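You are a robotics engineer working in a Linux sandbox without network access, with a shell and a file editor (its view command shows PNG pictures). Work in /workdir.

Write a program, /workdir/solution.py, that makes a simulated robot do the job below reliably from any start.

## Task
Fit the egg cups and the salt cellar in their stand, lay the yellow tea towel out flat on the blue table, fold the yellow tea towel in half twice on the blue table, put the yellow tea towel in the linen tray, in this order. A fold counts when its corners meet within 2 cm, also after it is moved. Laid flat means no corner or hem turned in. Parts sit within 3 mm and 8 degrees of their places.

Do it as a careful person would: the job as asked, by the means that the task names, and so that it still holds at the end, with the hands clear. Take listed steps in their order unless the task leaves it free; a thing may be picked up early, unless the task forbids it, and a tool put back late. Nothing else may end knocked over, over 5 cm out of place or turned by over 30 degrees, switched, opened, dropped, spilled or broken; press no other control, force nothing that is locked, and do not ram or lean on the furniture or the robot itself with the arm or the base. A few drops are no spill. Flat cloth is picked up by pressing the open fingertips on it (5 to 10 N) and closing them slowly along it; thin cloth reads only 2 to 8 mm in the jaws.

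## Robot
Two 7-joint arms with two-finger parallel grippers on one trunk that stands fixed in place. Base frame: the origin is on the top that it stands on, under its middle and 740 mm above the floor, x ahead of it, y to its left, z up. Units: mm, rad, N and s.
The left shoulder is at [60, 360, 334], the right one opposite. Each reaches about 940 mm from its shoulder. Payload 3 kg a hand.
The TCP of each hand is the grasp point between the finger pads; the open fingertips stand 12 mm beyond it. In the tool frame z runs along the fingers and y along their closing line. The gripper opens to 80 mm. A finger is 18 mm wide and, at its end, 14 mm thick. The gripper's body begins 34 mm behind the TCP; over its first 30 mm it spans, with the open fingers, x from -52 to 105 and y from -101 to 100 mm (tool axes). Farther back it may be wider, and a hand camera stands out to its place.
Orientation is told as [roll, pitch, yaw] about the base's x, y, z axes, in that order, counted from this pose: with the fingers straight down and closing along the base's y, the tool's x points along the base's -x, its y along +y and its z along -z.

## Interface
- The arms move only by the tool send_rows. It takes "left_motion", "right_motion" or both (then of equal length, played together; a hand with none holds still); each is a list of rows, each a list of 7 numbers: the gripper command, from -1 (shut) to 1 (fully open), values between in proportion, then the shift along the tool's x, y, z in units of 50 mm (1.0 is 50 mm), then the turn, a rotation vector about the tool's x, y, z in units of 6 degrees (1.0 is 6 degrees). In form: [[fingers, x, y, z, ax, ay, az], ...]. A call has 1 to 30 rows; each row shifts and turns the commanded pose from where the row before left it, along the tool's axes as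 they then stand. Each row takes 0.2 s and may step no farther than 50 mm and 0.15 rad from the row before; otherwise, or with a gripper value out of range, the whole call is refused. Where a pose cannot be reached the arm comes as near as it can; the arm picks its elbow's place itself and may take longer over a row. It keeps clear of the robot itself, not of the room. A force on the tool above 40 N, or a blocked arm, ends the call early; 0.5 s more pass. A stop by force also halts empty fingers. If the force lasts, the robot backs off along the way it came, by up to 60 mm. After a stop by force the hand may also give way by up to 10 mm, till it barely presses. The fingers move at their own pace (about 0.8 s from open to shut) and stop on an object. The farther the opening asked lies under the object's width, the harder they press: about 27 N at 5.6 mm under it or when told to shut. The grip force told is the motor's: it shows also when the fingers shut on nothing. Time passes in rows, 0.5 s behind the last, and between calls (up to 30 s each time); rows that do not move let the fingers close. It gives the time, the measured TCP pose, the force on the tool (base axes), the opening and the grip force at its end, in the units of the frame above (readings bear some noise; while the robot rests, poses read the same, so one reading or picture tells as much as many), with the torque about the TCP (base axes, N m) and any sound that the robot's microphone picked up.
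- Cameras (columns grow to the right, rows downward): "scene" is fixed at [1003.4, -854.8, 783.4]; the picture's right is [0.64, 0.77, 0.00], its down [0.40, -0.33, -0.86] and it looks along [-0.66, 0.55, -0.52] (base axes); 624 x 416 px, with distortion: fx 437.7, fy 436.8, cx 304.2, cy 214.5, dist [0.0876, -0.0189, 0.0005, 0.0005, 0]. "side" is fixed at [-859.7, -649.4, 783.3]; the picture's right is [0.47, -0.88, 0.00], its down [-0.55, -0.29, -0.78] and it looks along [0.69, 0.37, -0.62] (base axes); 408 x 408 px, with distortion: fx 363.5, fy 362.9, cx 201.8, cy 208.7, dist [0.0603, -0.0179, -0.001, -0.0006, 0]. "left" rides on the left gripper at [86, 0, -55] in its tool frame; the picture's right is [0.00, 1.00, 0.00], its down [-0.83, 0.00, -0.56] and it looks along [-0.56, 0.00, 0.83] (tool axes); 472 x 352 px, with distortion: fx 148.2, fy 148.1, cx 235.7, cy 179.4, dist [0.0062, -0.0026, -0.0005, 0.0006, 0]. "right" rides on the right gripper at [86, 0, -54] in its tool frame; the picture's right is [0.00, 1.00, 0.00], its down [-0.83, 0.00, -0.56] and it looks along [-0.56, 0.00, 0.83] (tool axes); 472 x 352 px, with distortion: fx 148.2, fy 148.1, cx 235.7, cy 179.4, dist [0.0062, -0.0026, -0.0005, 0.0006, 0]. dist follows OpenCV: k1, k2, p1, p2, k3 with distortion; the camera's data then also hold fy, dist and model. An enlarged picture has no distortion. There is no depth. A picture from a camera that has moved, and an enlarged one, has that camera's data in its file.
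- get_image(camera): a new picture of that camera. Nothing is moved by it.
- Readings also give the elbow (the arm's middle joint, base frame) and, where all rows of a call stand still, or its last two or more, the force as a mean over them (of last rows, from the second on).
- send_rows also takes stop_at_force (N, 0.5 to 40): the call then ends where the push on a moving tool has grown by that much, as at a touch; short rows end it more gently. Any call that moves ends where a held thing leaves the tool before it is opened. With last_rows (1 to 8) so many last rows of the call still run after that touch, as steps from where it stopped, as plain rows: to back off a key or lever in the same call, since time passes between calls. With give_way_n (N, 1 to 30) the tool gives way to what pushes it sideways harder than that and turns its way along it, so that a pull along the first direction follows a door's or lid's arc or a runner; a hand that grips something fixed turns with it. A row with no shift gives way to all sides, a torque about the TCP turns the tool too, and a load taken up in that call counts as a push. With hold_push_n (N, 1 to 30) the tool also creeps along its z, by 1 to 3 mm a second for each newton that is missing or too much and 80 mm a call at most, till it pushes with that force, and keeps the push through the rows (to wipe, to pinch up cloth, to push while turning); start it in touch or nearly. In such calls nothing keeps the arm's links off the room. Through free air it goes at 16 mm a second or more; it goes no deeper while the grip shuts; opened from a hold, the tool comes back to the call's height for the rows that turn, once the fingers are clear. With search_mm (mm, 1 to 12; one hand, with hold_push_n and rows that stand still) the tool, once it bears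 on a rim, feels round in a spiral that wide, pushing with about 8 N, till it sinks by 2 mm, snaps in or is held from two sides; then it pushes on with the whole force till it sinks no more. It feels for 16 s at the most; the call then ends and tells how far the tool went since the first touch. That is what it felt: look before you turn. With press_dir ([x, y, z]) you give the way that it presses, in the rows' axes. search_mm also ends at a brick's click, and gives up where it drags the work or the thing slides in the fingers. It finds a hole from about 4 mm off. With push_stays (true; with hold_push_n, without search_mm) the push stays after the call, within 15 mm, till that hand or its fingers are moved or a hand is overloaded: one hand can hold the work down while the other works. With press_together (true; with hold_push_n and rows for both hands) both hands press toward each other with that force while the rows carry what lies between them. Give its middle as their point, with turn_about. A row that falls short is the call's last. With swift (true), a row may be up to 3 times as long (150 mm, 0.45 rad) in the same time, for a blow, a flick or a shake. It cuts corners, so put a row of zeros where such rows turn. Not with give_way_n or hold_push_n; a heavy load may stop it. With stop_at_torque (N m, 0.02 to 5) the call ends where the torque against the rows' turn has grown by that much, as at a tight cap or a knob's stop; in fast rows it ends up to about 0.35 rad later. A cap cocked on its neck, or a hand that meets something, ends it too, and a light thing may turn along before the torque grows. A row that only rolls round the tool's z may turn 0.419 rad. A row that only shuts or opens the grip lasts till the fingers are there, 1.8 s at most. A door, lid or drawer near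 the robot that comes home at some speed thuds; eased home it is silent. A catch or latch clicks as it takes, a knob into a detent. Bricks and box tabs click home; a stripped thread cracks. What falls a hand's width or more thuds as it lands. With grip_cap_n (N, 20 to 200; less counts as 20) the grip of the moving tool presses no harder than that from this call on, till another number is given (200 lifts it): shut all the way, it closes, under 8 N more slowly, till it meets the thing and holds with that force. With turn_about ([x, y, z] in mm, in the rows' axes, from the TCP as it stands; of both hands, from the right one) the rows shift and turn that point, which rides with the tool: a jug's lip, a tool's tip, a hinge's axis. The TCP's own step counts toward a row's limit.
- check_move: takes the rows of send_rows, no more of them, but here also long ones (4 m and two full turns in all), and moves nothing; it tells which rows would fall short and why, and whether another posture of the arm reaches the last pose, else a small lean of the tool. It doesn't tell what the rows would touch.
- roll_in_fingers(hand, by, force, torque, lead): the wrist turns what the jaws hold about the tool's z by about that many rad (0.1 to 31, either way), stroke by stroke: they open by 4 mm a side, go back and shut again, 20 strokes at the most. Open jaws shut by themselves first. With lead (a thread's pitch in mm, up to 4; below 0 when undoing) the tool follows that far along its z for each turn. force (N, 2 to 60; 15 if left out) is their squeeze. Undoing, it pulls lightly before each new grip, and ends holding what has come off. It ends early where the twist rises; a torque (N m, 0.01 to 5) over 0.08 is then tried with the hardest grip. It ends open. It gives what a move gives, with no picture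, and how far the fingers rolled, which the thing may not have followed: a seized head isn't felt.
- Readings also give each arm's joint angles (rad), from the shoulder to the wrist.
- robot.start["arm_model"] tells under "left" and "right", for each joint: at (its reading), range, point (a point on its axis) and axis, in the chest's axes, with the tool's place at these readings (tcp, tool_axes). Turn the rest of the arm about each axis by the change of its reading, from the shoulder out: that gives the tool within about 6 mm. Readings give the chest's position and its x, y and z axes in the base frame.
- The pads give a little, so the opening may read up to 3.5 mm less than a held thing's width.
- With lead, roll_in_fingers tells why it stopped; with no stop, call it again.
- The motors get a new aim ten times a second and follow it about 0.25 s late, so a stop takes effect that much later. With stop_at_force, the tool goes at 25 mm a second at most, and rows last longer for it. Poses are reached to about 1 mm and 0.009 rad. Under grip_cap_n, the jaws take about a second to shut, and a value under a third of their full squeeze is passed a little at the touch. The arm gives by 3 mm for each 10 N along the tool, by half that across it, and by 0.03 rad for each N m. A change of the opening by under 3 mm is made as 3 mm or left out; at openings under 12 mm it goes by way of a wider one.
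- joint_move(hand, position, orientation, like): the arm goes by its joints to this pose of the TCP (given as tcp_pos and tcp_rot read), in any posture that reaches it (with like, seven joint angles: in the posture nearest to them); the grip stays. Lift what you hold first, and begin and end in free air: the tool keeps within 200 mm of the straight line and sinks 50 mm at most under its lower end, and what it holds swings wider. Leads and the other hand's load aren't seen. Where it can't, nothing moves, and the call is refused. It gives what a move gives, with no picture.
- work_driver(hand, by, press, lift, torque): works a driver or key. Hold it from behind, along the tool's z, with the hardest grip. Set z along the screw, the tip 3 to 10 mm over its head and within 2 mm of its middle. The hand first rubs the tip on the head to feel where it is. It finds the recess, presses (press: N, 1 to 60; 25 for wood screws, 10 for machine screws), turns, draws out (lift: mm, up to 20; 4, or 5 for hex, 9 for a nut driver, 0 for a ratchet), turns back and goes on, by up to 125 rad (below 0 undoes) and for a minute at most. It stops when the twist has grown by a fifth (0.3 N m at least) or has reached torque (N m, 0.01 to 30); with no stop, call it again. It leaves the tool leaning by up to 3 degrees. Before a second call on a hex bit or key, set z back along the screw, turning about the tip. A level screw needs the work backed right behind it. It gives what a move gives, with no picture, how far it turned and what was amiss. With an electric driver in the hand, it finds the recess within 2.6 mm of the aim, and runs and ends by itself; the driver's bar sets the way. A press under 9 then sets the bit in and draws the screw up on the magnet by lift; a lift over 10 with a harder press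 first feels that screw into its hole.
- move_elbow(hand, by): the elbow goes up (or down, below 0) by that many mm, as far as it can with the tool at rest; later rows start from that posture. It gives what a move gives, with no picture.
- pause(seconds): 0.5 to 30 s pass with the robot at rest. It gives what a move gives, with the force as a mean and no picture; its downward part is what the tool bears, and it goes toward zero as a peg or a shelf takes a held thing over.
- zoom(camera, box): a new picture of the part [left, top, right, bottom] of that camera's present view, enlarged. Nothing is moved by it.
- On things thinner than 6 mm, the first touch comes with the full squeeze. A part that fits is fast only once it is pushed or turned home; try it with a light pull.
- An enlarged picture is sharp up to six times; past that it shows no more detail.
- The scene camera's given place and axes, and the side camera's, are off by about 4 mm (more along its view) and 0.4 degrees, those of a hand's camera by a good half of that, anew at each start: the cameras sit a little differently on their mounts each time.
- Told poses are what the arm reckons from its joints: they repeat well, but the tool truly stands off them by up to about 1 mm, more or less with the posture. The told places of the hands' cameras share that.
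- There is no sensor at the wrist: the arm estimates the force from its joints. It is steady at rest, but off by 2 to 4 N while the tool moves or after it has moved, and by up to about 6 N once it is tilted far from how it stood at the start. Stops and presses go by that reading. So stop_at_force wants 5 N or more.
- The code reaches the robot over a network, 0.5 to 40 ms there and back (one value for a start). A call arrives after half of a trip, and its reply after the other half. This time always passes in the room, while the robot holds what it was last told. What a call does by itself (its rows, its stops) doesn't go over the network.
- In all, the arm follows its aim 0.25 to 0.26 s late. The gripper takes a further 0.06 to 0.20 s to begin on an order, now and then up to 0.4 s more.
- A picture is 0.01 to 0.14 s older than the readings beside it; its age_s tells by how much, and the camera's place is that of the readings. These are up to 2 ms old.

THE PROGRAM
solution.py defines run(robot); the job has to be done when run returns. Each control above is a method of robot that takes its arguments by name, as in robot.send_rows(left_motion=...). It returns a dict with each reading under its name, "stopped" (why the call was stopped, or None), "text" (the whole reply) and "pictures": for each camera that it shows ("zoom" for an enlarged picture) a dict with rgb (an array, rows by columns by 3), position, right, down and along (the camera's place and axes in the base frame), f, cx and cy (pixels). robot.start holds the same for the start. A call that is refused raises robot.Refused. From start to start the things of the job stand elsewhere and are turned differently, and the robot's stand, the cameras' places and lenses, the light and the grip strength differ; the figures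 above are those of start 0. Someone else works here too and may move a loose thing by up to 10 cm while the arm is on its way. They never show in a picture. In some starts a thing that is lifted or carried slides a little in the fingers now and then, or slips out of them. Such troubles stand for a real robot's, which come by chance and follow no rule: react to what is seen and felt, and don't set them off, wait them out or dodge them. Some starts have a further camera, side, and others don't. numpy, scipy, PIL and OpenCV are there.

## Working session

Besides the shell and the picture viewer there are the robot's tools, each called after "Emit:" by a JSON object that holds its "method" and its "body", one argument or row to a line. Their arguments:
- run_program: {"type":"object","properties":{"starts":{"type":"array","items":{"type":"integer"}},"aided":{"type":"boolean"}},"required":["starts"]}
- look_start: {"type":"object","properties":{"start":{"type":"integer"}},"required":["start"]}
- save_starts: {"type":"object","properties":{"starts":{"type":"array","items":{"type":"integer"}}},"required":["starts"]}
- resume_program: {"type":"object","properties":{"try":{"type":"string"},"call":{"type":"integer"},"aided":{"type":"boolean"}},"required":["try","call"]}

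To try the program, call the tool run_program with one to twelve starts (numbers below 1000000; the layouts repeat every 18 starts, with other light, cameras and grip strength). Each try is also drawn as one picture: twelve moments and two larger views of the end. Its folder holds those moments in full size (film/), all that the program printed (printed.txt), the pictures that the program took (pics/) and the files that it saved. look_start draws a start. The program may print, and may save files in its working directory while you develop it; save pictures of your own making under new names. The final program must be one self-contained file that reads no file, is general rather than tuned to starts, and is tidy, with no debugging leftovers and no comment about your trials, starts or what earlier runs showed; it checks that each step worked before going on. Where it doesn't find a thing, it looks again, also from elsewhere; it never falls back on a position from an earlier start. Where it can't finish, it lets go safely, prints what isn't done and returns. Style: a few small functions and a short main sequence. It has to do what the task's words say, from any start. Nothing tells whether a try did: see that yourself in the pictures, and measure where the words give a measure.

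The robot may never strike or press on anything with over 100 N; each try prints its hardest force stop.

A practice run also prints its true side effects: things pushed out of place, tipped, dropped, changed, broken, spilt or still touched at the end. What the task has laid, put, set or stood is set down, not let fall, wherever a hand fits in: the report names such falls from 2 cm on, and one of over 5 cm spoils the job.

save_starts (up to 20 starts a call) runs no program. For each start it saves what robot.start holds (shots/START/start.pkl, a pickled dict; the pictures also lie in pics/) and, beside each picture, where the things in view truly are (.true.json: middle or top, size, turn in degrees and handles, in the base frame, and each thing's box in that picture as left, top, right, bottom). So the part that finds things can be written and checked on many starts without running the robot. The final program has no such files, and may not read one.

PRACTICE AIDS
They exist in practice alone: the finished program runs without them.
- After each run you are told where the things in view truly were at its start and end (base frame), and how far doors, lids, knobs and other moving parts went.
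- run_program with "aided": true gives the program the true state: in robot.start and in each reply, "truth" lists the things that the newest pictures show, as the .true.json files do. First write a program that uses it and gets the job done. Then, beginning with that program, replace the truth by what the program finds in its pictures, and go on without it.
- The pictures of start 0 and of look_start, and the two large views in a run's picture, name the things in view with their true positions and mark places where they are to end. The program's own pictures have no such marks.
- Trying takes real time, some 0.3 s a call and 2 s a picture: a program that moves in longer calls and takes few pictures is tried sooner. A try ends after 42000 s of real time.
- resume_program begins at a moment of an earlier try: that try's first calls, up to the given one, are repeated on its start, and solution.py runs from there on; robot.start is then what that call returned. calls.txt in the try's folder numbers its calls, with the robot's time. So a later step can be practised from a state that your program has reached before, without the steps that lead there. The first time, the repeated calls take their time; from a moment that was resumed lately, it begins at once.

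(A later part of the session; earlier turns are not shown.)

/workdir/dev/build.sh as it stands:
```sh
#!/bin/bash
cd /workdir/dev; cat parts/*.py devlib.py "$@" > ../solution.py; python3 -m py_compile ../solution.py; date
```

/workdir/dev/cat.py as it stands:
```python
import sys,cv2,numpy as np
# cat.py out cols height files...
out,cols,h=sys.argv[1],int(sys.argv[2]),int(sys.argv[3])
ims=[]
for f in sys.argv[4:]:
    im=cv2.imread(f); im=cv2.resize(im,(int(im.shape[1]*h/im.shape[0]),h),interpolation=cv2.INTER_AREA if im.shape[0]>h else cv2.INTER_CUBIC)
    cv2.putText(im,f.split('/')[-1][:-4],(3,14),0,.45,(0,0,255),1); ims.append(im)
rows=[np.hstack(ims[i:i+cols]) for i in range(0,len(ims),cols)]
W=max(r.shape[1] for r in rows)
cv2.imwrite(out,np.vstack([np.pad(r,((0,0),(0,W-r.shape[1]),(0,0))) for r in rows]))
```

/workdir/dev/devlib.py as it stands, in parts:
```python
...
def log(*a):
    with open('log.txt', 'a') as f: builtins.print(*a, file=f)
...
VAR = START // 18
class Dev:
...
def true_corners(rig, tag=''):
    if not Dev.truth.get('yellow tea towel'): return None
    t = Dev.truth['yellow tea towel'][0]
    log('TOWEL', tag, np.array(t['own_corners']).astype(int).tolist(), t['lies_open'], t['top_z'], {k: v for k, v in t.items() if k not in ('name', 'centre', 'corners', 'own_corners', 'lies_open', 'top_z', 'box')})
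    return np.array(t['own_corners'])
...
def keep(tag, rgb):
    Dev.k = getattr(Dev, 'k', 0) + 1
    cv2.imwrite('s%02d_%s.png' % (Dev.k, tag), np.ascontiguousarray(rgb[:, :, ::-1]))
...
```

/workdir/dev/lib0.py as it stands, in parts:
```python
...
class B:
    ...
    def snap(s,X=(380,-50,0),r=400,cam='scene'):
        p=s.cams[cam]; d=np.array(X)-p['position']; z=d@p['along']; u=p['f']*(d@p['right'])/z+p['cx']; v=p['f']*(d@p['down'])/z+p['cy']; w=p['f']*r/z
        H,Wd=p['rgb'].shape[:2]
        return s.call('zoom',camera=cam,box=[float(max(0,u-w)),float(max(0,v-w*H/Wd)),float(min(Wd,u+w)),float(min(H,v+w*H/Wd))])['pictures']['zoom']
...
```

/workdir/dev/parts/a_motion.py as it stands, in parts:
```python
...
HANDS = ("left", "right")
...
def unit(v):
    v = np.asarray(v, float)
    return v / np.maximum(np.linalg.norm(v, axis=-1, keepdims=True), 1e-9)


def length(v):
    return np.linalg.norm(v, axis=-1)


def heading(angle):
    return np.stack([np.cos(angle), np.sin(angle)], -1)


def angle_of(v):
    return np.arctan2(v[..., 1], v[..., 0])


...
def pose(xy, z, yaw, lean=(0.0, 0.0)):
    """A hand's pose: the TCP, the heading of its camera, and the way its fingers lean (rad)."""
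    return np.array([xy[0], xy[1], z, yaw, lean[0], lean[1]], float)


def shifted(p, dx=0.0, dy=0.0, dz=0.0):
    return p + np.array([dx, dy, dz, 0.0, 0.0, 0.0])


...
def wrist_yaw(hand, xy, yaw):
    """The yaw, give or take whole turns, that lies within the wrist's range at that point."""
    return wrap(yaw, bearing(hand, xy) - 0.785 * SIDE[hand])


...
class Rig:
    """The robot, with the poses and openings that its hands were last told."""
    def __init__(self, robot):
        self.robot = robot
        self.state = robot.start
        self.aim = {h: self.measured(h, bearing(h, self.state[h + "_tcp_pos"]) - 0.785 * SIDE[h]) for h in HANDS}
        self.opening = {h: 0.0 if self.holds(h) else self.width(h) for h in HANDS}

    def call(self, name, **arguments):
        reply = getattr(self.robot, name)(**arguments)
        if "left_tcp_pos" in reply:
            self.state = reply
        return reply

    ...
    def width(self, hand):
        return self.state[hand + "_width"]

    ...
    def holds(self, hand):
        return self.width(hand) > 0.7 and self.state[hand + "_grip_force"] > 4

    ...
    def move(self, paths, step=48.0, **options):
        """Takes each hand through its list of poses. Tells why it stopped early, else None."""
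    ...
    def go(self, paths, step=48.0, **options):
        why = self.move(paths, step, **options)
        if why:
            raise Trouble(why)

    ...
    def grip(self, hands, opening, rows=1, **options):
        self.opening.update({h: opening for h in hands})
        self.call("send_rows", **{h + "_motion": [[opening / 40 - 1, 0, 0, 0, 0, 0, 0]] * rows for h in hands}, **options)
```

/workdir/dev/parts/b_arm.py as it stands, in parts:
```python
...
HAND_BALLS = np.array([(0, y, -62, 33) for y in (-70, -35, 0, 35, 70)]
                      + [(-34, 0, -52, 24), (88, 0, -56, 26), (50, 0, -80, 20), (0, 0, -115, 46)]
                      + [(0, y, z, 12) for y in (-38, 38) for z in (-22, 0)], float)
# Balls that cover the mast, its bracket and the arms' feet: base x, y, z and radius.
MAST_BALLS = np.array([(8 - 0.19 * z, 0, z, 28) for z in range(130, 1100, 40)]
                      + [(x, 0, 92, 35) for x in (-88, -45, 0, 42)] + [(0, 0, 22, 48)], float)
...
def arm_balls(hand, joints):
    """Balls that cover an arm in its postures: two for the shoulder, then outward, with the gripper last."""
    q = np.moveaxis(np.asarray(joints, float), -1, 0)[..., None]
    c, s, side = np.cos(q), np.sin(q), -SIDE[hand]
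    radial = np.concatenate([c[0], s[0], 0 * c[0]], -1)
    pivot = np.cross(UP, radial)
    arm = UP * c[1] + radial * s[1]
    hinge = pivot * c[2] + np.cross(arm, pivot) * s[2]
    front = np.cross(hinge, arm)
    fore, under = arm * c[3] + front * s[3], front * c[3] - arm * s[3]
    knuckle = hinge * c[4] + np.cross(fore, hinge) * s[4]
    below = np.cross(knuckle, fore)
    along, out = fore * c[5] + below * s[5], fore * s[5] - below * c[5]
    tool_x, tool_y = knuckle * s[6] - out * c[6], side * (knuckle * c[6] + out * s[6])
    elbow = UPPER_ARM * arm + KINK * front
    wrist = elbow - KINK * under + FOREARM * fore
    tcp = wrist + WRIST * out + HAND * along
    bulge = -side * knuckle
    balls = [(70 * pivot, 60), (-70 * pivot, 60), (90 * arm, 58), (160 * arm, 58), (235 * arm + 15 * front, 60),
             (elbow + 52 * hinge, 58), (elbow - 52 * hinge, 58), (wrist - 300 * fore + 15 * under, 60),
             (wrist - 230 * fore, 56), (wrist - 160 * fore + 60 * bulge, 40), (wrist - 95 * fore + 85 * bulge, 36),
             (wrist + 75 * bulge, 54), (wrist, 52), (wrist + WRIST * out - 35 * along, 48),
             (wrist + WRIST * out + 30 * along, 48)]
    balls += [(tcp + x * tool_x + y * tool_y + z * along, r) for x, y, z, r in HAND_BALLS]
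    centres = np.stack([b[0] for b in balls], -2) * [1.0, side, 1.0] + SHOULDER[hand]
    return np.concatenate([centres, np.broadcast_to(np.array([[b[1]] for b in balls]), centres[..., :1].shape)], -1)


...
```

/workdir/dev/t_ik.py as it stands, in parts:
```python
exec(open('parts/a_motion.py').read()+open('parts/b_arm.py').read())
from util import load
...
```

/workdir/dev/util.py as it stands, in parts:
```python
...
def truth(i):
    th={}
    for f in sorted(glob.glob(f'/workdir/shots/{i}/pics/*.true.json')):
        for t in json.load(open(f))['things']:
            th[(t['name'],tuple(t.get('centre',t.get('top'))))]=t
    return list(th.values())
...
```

View /workdir/dev/v.png

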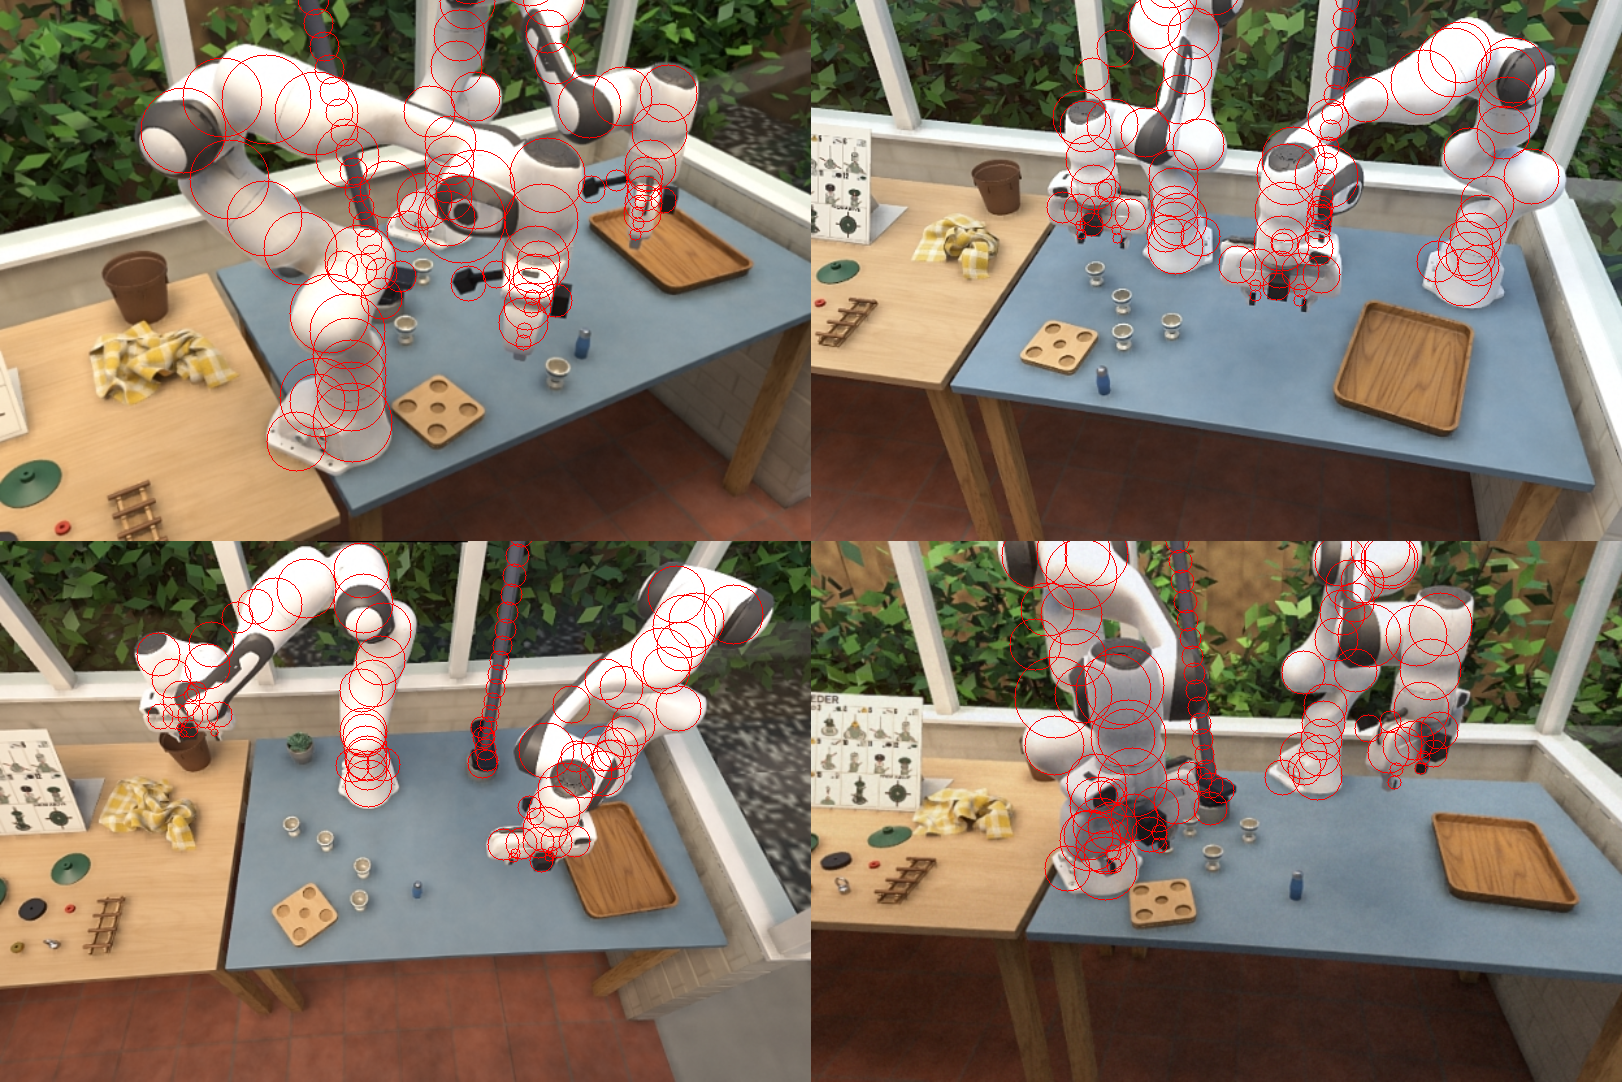

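```bash
cd /workdir/dev && python3 - <<'E'
s=open('parts/b_arm.py').read()
s=s.replace("    bulge = -side * knuckle\n","").replace("bulge","knuckle")
s=s.replace("(8 - 0.19 * z, 0, z, 28) for z in range(130, 1100, 40)","(10 - 0.21 * z, 0, z, 24) for z in range(130, 1100, 40)")
s=s.replace("(0, 0, -115, 46)]","(0, 0, -115, 46)]\n                      + [(0, y, -120, 28) for y in (-62, 62)]")
open('parts/b_arm.py','w').write(s)
s=open('parts/a_motion.py').read()
s=s.replace("0.0 if self.holds(h) else self.width(h) for","0.0 if self.holds(h) else min(self.width(h), 80.0) for")
open('parts/a_motion.py','w').write(s)
E
cat > x_common.py <<'E'
def pinch(rig,spots,w=40):
    # spots: hand -> (xy,yaw)
    rig.opening.update({h:w for h in spots})
    rig.go({h:[pose(p,60,y),pose(p,20,y),pose(p,12.3,y)] for h,(p,y) in spots.items()})
    rig.grip(spots,0,2)
def pic(rig,h,tag):
    p=rig.call('get_image',camera=h)['pictures'][h]; keep(tag,p['rgb']); return p
def stretch(rig,d,more,force=5):
    L,R=rig.aim['left'],rig.aim['right']
    why=rig.move({'left':[shifted(L,*(d*more/2))],'right':[shifted(R,*(-d*more/2))]},step=10,stop_at_force=force)
    log('span',length(rig.aim['left'][:3]-rig.aim['right'][:3]),why)
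E
cat > e6.py <<'E'
@guarded
def run(robot):
    rig=Rig(robot); Y=np.array([0,1.])
    tw=Dev.truth['yellow tea towel'][0]
    c=np.array(tw['own_corners'][0])[:2]; d=unit(np.array(tw['centre'])[:2]-c); p=c+d*22; yaw=wrist_yaw('right',p,angle_of(d))
    hd=np.radians(-110); e=heading(hd); T=np.array([380.,-60])
    rig.go({'right':[pose(p,200,yaw)],'left':[pose(T-e*260,300,hd,e*.6)]})
    pinch(rig,{'right':(p,yaw)})
    rig.go({'right':[pose(p,690,yaw,(0,-.3)),pose((480,-480),720,-0.6,(.4,-.1)),pose(T,770,1.2,(.4,.4))]})
    rig.call('pause',seconds=.5); pic(rig,'left','air0'); c=true_corners(rig)
    e2=heading(hd-0.7); rig.go({'left':[pose(T-e2*200,230,hd-.7,e2*.9)]}); pic(rig,'left','air1')
    rig.go({'left':[pose(T-e*150,215,hd,e*1.2)]}); pic(rig,'left','air2'); snap(rig,'hang',(*T,400),400); c=true_corners(rig)
    rig.opening['left']=80; z=c[2,2]+20
    rig.go({'left':[pose(c[2,:2]-e*90,z,hd,e*1.5),pose(c[2,:2]+e*3,z,hd,e*1.5)]},step=35); pic(rig,'left','air3')
    rig.grip(['left'],0,2); pic(rig,'left','air4')
    x0=230
    rig.go({'left':[pose((380,120),300,-1.57,(0,-.7)),pose((330,215),330,-1.57)],'right':[pose((380,-200),620,1.57,(.2,.2)),pose((330,-245),330,1.57)]})
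    stretch(rig,Y,110); snap(rig,'diag',(330,0,200),400)
    L,R=rig.aim['left'][1]-6,rig.aim['right'][1]+6
    prof=[(x0,290),(x0+70,240),(x0+270,60),(x0+290,25)] if VAR%2==0 else [(x0,275),(x0+270,60),(x0+290,25)]
    rig.go({'left':[pose((x,L),z,-1.57) for x,z in prof],'right':[pose((x,R),z,1.57) for x,z in prof]},step=32)
    snap(rig,'dlaid'); snap(rig,'dlaid',cam='side'); c=true_corners(rig)
    rig.grip(['left'],40); rig.go({'left':[shifted(rig.aim['left'],dz=100),pose((330,60),330,-1.0,(-.1,.1))]}); pic(rig,'left','dview'); c=true_corners(rig)
    b=unit(unit(c[0,:2]-c[3,:2])+unit(c[2,:2]-c[3,:2])); p=c[3,:2]+22*b
    rig.go({'left':[pose(p,120,angle_of(b))]}); pinch(rig,{'left':(p,angle_of(b))})
    rig.go({'left':[shifted(rig.aim['left'],dz=120),pose((450,195),370,-.785)],'right':[shifted(rig.aim['right'],dz=120),pose((450,-225),370,.785)]})
    stretch(rig,Y,80); snap(rig,'long',(450,0,200),400)
    L,R=rig.aim['left'][1]-1.5,rig.aim['right'][1]+1.5
    prof=[(640,340),(640,220),(540,200),(330,50),(275,16)] if VAR%4<2 else [(600,310),(540,260),(320,45),(275,16)]
    rig.go({'left':[pose((x,L),z,-.785) for x,z in prof],'right':[pose((x,R),z,.785) for x,z in prof]},step=32)
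    snap(rig,'laid'); rig.grip(HANDS,40)
    rig.go({'left':[shifted(rig.aim['left'],dz=80),pose((350,400),350,0)],'right':[shifted(rig.aim['right'],dz=80),pose((300,-550),350,0)]})
    snap(rig,'end'); snap(rig,'end',cam='side')
E
cat > show.sh <<'E'
#!/bin/bash
# show.sh runprefix cols height pattern
cd /workdir; python3 dev/cat.py dev/v.png $2 $3 $(for r in $(ls -d runs/$1_* | sort -V); do ls $r/s[0-9]*.png | grep -E "$4"; done)
E
chmod +x show.sh; ./build.sh x_common.py e6.py
```

```text
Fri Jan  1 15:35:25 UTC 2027
```

Emit:
{"method": "run_program", "body": {
  "starts": [2,20,38,56],
  "aided": true
}}

```text
start 2: the program ran to its end; ended at 35 s after 21 calls; force stops 0; side effects: drying towel is still touched; picture: runs/007_start2/film.png
truly, at the start (base frame, mm): egg cup stand middle [474.0, -502.0, 8.0], turned 95.0 degrees; banded egg cup middle [326.0, -532.0, 26.0], turned 41.0 degrees; banded egg cup middle [531.0, -319.0, 26.0], turned 13.0 degrees; banded egg cup middle [199.0, -373.0, 26.0], turned -37.0 degrees; banded egg cup middle [390.0, -382.0, 26.0], turned -21.0 degrees; blue salt cellar middle [168.0, -447.0, 35.0], turned 1.0 degrees; yellow tea towel middle [144.0, -906.0, 22.0], its own corners [[250.0, -788.0, 1.0], [199.0, -888.0, 1.0], [-10.0, -908.0, 1.0], [239.0, -1020.0, 1.0]], 25% lying open; blue table top [210.0, -100.0, 0.0], turned -90.0 degrees; linen tray inside top [361.0, 365.0, 5.0], turned -89.0 degrees; plastic plant pot middle [-85.0, -910.0, 60.0], turned -90.0 degrees; succulent middle [-85.0, -570.0, 53.0], turned 160.0 degrees
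truly, at the end (base frame, mm): egg cup stand middle [474.0, -502.0, 8.0], turned 95.0 degrees; banded egg cup middle [326.0, -532.0, 26.0], turned 41.0 degrees; banded egg cup middle [531.0, -319.0, 26.0], turned 13.0 degrees; banded egg cup middle [199.0, -373.0, 26.0], turned -37.0 degrees; banded egg cup middle [390.0, -382.0, 26.0], turned -21.0 degrees; blue salt cellar middle [168.0, -447.0, 35.0], turned 1.0 degrees; yellow tea towel middle [322.0, -25.0, 242.0], its own corners [[330.0, -316.0, 330.0], [316.0, -134.0, 65.0], [317.0, 281.0, 347.0], [295.0, 87.0, 61.0]], 16% lying open; blue table top [210.0, -100.0, 0.0], turned -90.0 degrees; linen tray inside top [361.0, 365.0, 5.0], turned -89.0 degrees; linen tray middle [361.0, 365.0, 15.0], turned 91.0 degrees
EXC Trouble('stopped in row 1 (left hand): the arm was blocked (forearm on something outside); the commanded pose is now the measured one')

start 20: the program ran to its end; ended at 40 s after 21 calls; force stops 0; side effects: drying towel is still touched; picture: runs/007_start20/film.png
truly, at the start (base frame, mm): egg cup stand middle [474.0, -502.0, 8.0], turned 95.0 degrees; banded egg cup middle [326.0, -532.0, 26.0], turned 41.0 degrees; banded egg cup middle [531.0, -319.0, 26.0], turned 13.0 degrees; banded egg cup middle [199.0, -373.0, 26.0], turned -37.0 degrees; banded egg cup middle [390.0, -382.0, 26.0], turned -21.0 degrees; blue salt cellar middle [168.0, -447.0, 35.0], turned 1.0 degrees; yellow tea towel middle [144.0, -906.0, 22.0], its own corners [[250.0, -788.0, 1.0], [199.0, -888.0, 1.0], [-10.0, -908.0, 1.0], [239.0, -1020.0, 1.0]], 25% lying open; blue table top [210.0, -100.0, 0.0], turned -90.0 degrees; linen tray inside top [361.0, 365.0, 5.0], turned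 -89.0 degrees; plastic plant pot middle [-85.0, -910.0, 60.0], turned -90.0 degrees; succulent middle [-85.0, -570.0, 53.0], turned 160.0 degrees
truly, at the end (base frame, mm): egg cup stand middle [474.0, -502.0, 8.0], turned 95.0 degrees; banded egg cup middle [326.0, -532.0, 26.0], turned 41.0 degrees; banded egg cup middle [531.0, -319.0, 26.0], turned 13.0 degrees; banded egg cup middle [199.0, -373.0, 26.0], turned -37.0 degrees; banded egg cup middle [390.0, -382.0, 26.0], turned -21.0 degrees; blue salt cellar middle [168.0, -447.0, 35.0], turned 1.0 degrees; yellow tea towel middle [324.0, -24.0, 245.0], its own corners [[330.0, -317.0, 327.0], [331.0, -129.0, 60.0], [322.0, 284.0, 303.0], [305.0, 89.0, 84.0]], 17% lying open; blue table top [210.0, -100.0, 0.0], turned -90.0 degrees; linen tray inside top [361.0, 365.0, 5.0], turned -89.0 degrees; linen tray middle [361.0, 365.0, 15.0], turned 91.0 degrees
EXC Trouble('stopped in row 1 (left hand): the arm was blocked (forearm on something outside); the commanded pose is now the measured one')

start 38: the program ran to its end; ended at 34 s after 21 calls; force stops 0; side effects: drying towel is still touched; picture: runs/007_start38/film.png
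truly, at the start (base frame, mm): egg cup stand middle [474.0, -502.0, 8.0], turned 95.0 degrees; banded egg cup middle [326.0, -532.0, 26.0], turned 41.0 degrees; banded egg cup middle [531.0, -319.0, 26.0], turned 13.0 degrees; banded egg cup middle [199.0, -373.0, 26.0], turned -37.0 degrees; banded egg cup middle [390.0, -382.0, 26.0], turned -21.0 degrees; blue salt cellar middle [168.0, -447.0, 35.0], turned 1.0 degrees; yellow tea towel middle [144.0, -906.0, 22.0], its own corners [[250.0, -788.0, 1.0], [199.0, -888.0, 1.0], [-10.0, -908.0, 1.0], [239.0, -1020.0, 1.0]], 25% lying open; blue table top [210.0, -100.0, 0.0], turned -90.0 degrees; linen tray inside top [361.0, 365.0, 5.0], turned -89.0 degrees; plastic plant pot middle [-85.0, -910.0, 60.0], turned -90.0 degrees; succulent middle [-85.0, -570.0, 53.0], turned 160.0 degrees
truly, at the end (base frame, mm): egg cup stand middle [474.0, -502.0, 8.0], turned 95.0 degrees; banded egg cup middle [326.0, -532.0, 26.0], turned 41.0 degrees; banded egg cup middle [531.0, -319.0, 26.0], turned 13.0 degrees; banded egg cup middle [199.0, -373.0, 26.0], turned -37.0 degrees; banded egg cup middle [390.0, -382.0, 26.0], turned -21.0 degrees; blue salt cellar middle [168.0, -447.0, 35.0], turned 1.0 degrees; yellow tea towel middle [328.0, -22.0, 225.0], its own corners [[330.0, -320.0, 331.0], [325.0, -142.0, 24.0], [331.0, 287.0, 301.0], [306.0, 105.0, 82.0]], 15% lying open; blue table top [210.0, -100.0, 0.0], turned -90.0 degrees; linen tray inside top [361.0, 365.0, 5.0], turned -89.0 degrees; linen tray middle [361.0, 365.0, 15.0], turned 91.0 degrees
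EXC Trouble('stopped in row 1 (left hand): the arm was blocked (forearm on something outside); the commanded pose is now the measured one')

start 56: the program ran to its end; ended at 35 s after 21 calls; force stops 0; side effects: drying towel is still touched; picture: runs/007_start56/film.png
truly, at the start (base frame, mm): egg cup stand middle [474.0, -502.0, 8.0], turned 95.0 degrees; banded egg cup middle [326.0, -532.0, 26.0], turned 41.0 degrees; banded egg cup middle [531.0, -319.0, 26.0], turned 13.0 degrees; banded egg cup middle [199.0, -373.0, 26.0], turned -37.0 degrees; banded egg cup middle [390.0, -382.0, 26.0], turned -21.0 degrees; blue salt cellar middle [168.0, -447.0, 35.0], turned 1.0 degrees; yellow tea towel middle [144.0, -906.0, 22.0], its own corners [[250.0, -788.0, 1.0], [199.0, -888.0, 1.0], [-10.0, -908.0, 1.0], [239.0, -1020.0, 1.0]], 25% lying open; blue table top [210.0, -100.0, 0.0], turned -90.0 degrees; linen tray inside top [361.0, 365.0, 5.0], turned -89.0 degrees; plastic plant pot middle [-85.0, -910.0, 60.0], turned -90.0 degrees; succulent middle [-85.0, -570.0, 53.0], turned 160.0 degrees
truly, at the end (base frame, mm): egg cup stand middle [474.0, -502.0, 8.0], turned 95.0 degrees; banded egg cup middle [326.0, -532.0, 26.0], turned 41.0 degrees; banded egg cup middle [531.0, -319.0, 26.0], turned 13.0 degrees; banded egg cup middle [199.0, -373.0, 26.0], turned -37.0 degrees; banded egg cup middle [390.0, -382.0, 26.0], turned -21.0 degrees; blue salt cellar middle [168.0, -447.0, 35.0], turned 1.0 degrees; yellow tea towel middle [325.0, -18.0, 235.0], its own corners [[331.0, -322.0, 332.0], [323.0, -117.0, 42.0], [319.0, 286.0, 306.0], [319.0, 93.0, 81.0]], 17% lying open; blue table top [210.0, -100.0, 0.0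], turned -90.0 degrees; linen tray inside top [361.0, 365.0, 5.0], turned -89.0 degrees; linen tray middle [361.0, 365.0, 15.0], turned 91.0 degrees
EXC Trouble('stopped in row 1 (left hand): the arm was blocked (forearm on something outside); the commanded pose is now the measured one')
```

```bash
cd /workdir; for r in $(ls -d runs/007* | sort -V); do echo $r; grep 'TOWEL [dle]\|span\|stopped\|short\|REAL\|Trouble' $r/log.txt | cut -c1-170 | uniq; done; dev/show.sh 007 5 260 'diag|dview|long|_laid|end'
```

```text
runs/007_start2
span 570.0 None
TOWEL diag [[330, -316, 330], [320, -137, 64], [315, 278, 348], [292, 87, 60]] 0.16 352.0 {}
#21 send_rows r9 t 34.6 l [332.  274.5 328.2 -89.2  -0.1   0.3] F[1.5, -0.6, -0.9] w1.6/25.9 r [ 329.7 -299.9  331.1   89.7    0.     0.1] F[-0.4, 1.5, -0.8] w2.9/25.9 st
    raise Trouble(why)
<run_path>.Trouble: stopped in row 1 (left hand): the arm was blocked (forearm on something outside); the commanded pose is now the measured one
REAL 110
runs/007_start20
span 570.0 None
TOWEL diag [[330, -317, 327], [333, -130, 60], [322, 282, 304], [314, 89, 84]] 0.17 338.0 {}
#21 send_rows r9 t 40.1 l [331.  272.1 327.9 -89.5   0.1  -0.1] F[-0.8, 0.2, 0.1] w2.6/10.2 r [ 329.9 -299.6  330.3   89.9    0.     0. ] F[-0.5, -0.9, -1.3] w2.6/36.6 st
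    raise Trouble(why)
<run_path>.Trouble: stopped in row 1 (left hand): the arm was blocked (forearm on something outside); the commanded pose is now the measured one
REAL 127
runs/007_start38
span 570.0 None
TOWEL diag [[330, -321, 331], [324, -142, 23], [330, 284, 302], [300, 105, 82]] 0.16 343.0 {}
#21 send_rows r10 t 34.4 l [331.5 273.  327.7 -89.5  -0.2   0.1] F[-0.3, -0.1, 0.6] w2.0/40.9 r [ 329.8 -300.   331.2   89.8    0.3   -0. ] F[0.9, 0.8, -0.1] w2.2/41.0 st
    raise Trouble(why)
<run_path>.Trouble: stopped in row 1 (left hand): the arm was blocked (forearm on something outside); the commanded pose is now the measured one
REAL 106
runs/007_start56
span 570.0 None
TOWEL diag [[331, -322, 332], [343, -117, 42], [318, 285, 306], [300, 100, 98]] 0.2 343.0 {}
#21 send_rows r10 t 34.9 l [331.1 272.  329.4 -89.4   0.   -0.2] F[-1.4, 1.2, -0.9] w2.2/43.4 r [ 330.2 -299.7  329.4   89.9   -0.    -0.1] F[-1.8, 0.4, 1.1] w2.2/42.6 st
    raise Trouble(why)
<run_path>.Trouble: stopped in row 1 (left hand): the arm was blocked (forearm on something outside); the commanded pose is now the measured one
REAL 111
```

```bash
cd /workdir; ls; ls dev dev/parts runs; cat dev/parts/a_motion.py
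```

```text
__pycache__
dev
pics
runs
shots
solution.py
start0
dev:
build.sh
cat.py
devlib.py
e1.py
e2.py
e3.py
e4.py
e5.py
e6.py
lib0.py
m_scene0.png
m_scene1.png
m_scene2.png
m_side0.png
m_side1.png
mont.py
o.png
o.py
parts
place.py
show.sh
sweep.py
sweep2.py
t_ik.py
util.py
v.png
v2.png
x_common.py

dev/parts:
a_motion.py
b_arm.py

runs:
002_start2
003_start2
004_start11
004_start16
004_start4
004_start6
005_start2
005_start20
005_start38
005_start56
006_start2
006_start20
006_start38
006_start56
007_start2
007_start20
007_start38
007_start56
import itertools

import cv2
import numpy as np
from scipy import ndimage, optimize
from scipy.spatial.transform import Rotation

HANDS = ("left", "right")
OTHER = {"left": "right", "right": "left"}
SHOULDER = {"left": np.array([60.0, 360.0, 334.0]), "right": np.array([60.0, -360.0, 334.0])}
SIDE = {"left": 1.0, "right": -1.0}
DOWN = np.diag([-1.0, 1.0, -1.0])
UP = np.array([0.0, 0.0, 1.0])


class Trouble(Exception):
    """A step did not work."""


# ---------------------------------------------------------------- geometry

def unit(v):
    v = np.asarray(v, float)
    return v / np.maximum(np.linalg.norm(v, axis=-1, keepdims=True), 1e-9)


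def length(v):
    return np.linalg.norm(v, axis=-1)


def heading(angle):
    return np.stack([np.cos(angle), np.sin(angle)], -1)


def angle_of(v):
    return np.arctan2(v[..., 1], v[..., 0])


def across(v):
    """The vector turned a quarter turn to the left."""
    return np.stack([-v[..., 1], v[..., 0]], -1)


def wrap(angle, near=0.0, period=2 * np.pi):
    return (angle - near + period / 2) % period + near - period / 2


def pose(xy, z, yaw, lean=(0.0, 0.0)):
    """A hand's pose: the TCP, the heading of its camera, and the way its fingers lean (rad)."""
    return np.array([xy[0], xy[1], z, yaw, lean[0], lean[1]], float)


def shifted(p, dx=0.0, dy=0.0, dz=0.0):
    return p + np.array([dx, dy, dz, 0.0, 0.0, 0.0])


def axes_of(p):
    """The tool's axes, as columns, of one pose or of several."""
    p = np.asarray(p, float)
    zero = np.zeros_like(p[..., 0])
    lean = Rotation.from_rotvec(np.stack([p[..., 5], -p[..., 4], zero], -1))
    return (lean * Rotation.from_rotvec(np.stack([zero, zero, p[..., 3]], -1))).as_matrix() @ DOWN


def bearing(hand, xy):
    """The direction of a point as seen from an arm's foot."""
    return wrap(angle_of(np.asarray(xy)[..., :2] - SHOULDER[hand][:2]), -0.6 * SIDE[hand])


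def wrist_yaw(hand, xy, yaw):
    """The yaw, give or take whole turns, that lies within the wrist's range at that point."""
    return wrap(yaw, bearing(hand, xy) - 0.785 * SIDE[hand])


# ---------------------------------------------------------------- the robot

class Rig:
    """The robot, with the poses and openings that its hands were last told."""

    def __init__(self, robot):
        self.robot = robot
        self.state = robot.start
        self.aim = {h: self.measured(h, bearing(h, self.state[h + "_tcp_pos"]) - 0.785 * SIDE[h]) for h in HANDS}
        self.opening = {h: 0.0 if self.holds(h) else min(self.width(h), 80.0) for h in HANDS}

    def call(self, name, **arguments):
        reply = getattr(self.robot, name)(**arguments)
        if "left_tcp_pos" in reply:
            self.state = reply
        return reply

    def measured(self, hand, near=None):
        axes = Rotation.from_euler("xyz", self.state[hand + "_tcp_rot"]).as_matrix() @ DOWN
        lean = unit(axes[:2, 2]) * np.arctan2(length(axes[:2, 2]), -axes[2, 2])
        twist = axes_of(pose((0, 0), 0, 0, lean)).T @ axes
        yaw = wrap(np.arctan2(twist[0, 1], twist[0, 0]), self.aim[hand][3] if near is None else near)
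        return np.array([*self.state[hand + "_tcp_pos"], yaw, *lean])

    def width(self, hand):
        return self.state[hand + "_width"]

    def force(self, hand):
        return np.array(self.state[hand + "_wrist_force"])

    def holds(self, hand):
        return self.width(hand) > 0.7 and self.state[hand + "_grip_force"] > 4

    def rows(self, paths, step, turn):
        """Rows that take the hands through their poses in step with each other."""
        rows = {h: [] for h in paths}
        last = {h: self.aim[h] for h in paths}
        for goals in zip(*paths.values()):
            legs = {h: g - last[h] for h, g in zip(paths, goals)}
            count = max(max(length(d[:3]) / step, length(d[3:]) / turn) for d in legs.values())
            count = max(1, int(np.ceil(count - 1e-6)))
            for h, d in legs.items():
                poses = last[h] + np.linspace(0, 1, count + 1)[:, None] * d
                axes = axes_of(poses)
                back = axes[:-1].transpose(0, 2, 1)
                shifts = (back @ np.diff(poses[:, :3], axis=0)[..., None])[..., 0] / 50
                turns = Rotation.from_matrix(back @ axes[1:]).as_rotvec() / np.radians(6)
                rows[h] += np.c_[np.full(count, self.opening[h] / 40 - 1), shifts, turns].tolist()
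                last[h] = poses[-1]
        return rows

    def move(self, paths, step=48.0, **options):
        """Takes each hand through its list of poses. Tells why it stopped early, else None."""
        rows = self.rows(paths, step, 0.14)
        for first in range(0, len(next(iter(rows.values()))), 30):
            reply = self.call("send_rows", **{h + "_motion": r[first:first + 30] for h, r in rows.items()}, **options)
            why = reply["stopped"] or next((key for key in reply if "short" in key), None)
            if why:
                self.aim.update({h: self.measured(h) for h in paths})
                return why
            self.aim.update({h: self.measured(h, self.aim[h][3] - sum(r[6] for r in rows[h][first:first + 30]) * np.radians(6))
                             for h in paths})
        self.aim.update({h: np.array(path[-1], float) for h, path in paths.items()})
        return None

    def go(self, paths, step=48.0, **options):
        why = self.move(paths, step, **options)
        if why:
            raise Trouble(why)

    def can(self, paths):
        rows = self.rows(paths, 400.0, 1.2)
        try:
            return "short" not in self.call("check_move", **{h + "_motion": r for h, r in rows.items()})["text"]
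        except self.robot.Refused:
            return False

    def grip(self, hands, opening, rows=1, **options):
        self.opening.update({h: opening for h in hands})
        self.call("send_rows", **{h + "_motion": [[opening / 40 - 1, 0, 0, 0, 0, 0, 0]] * rows for h in hands}, **options)
```

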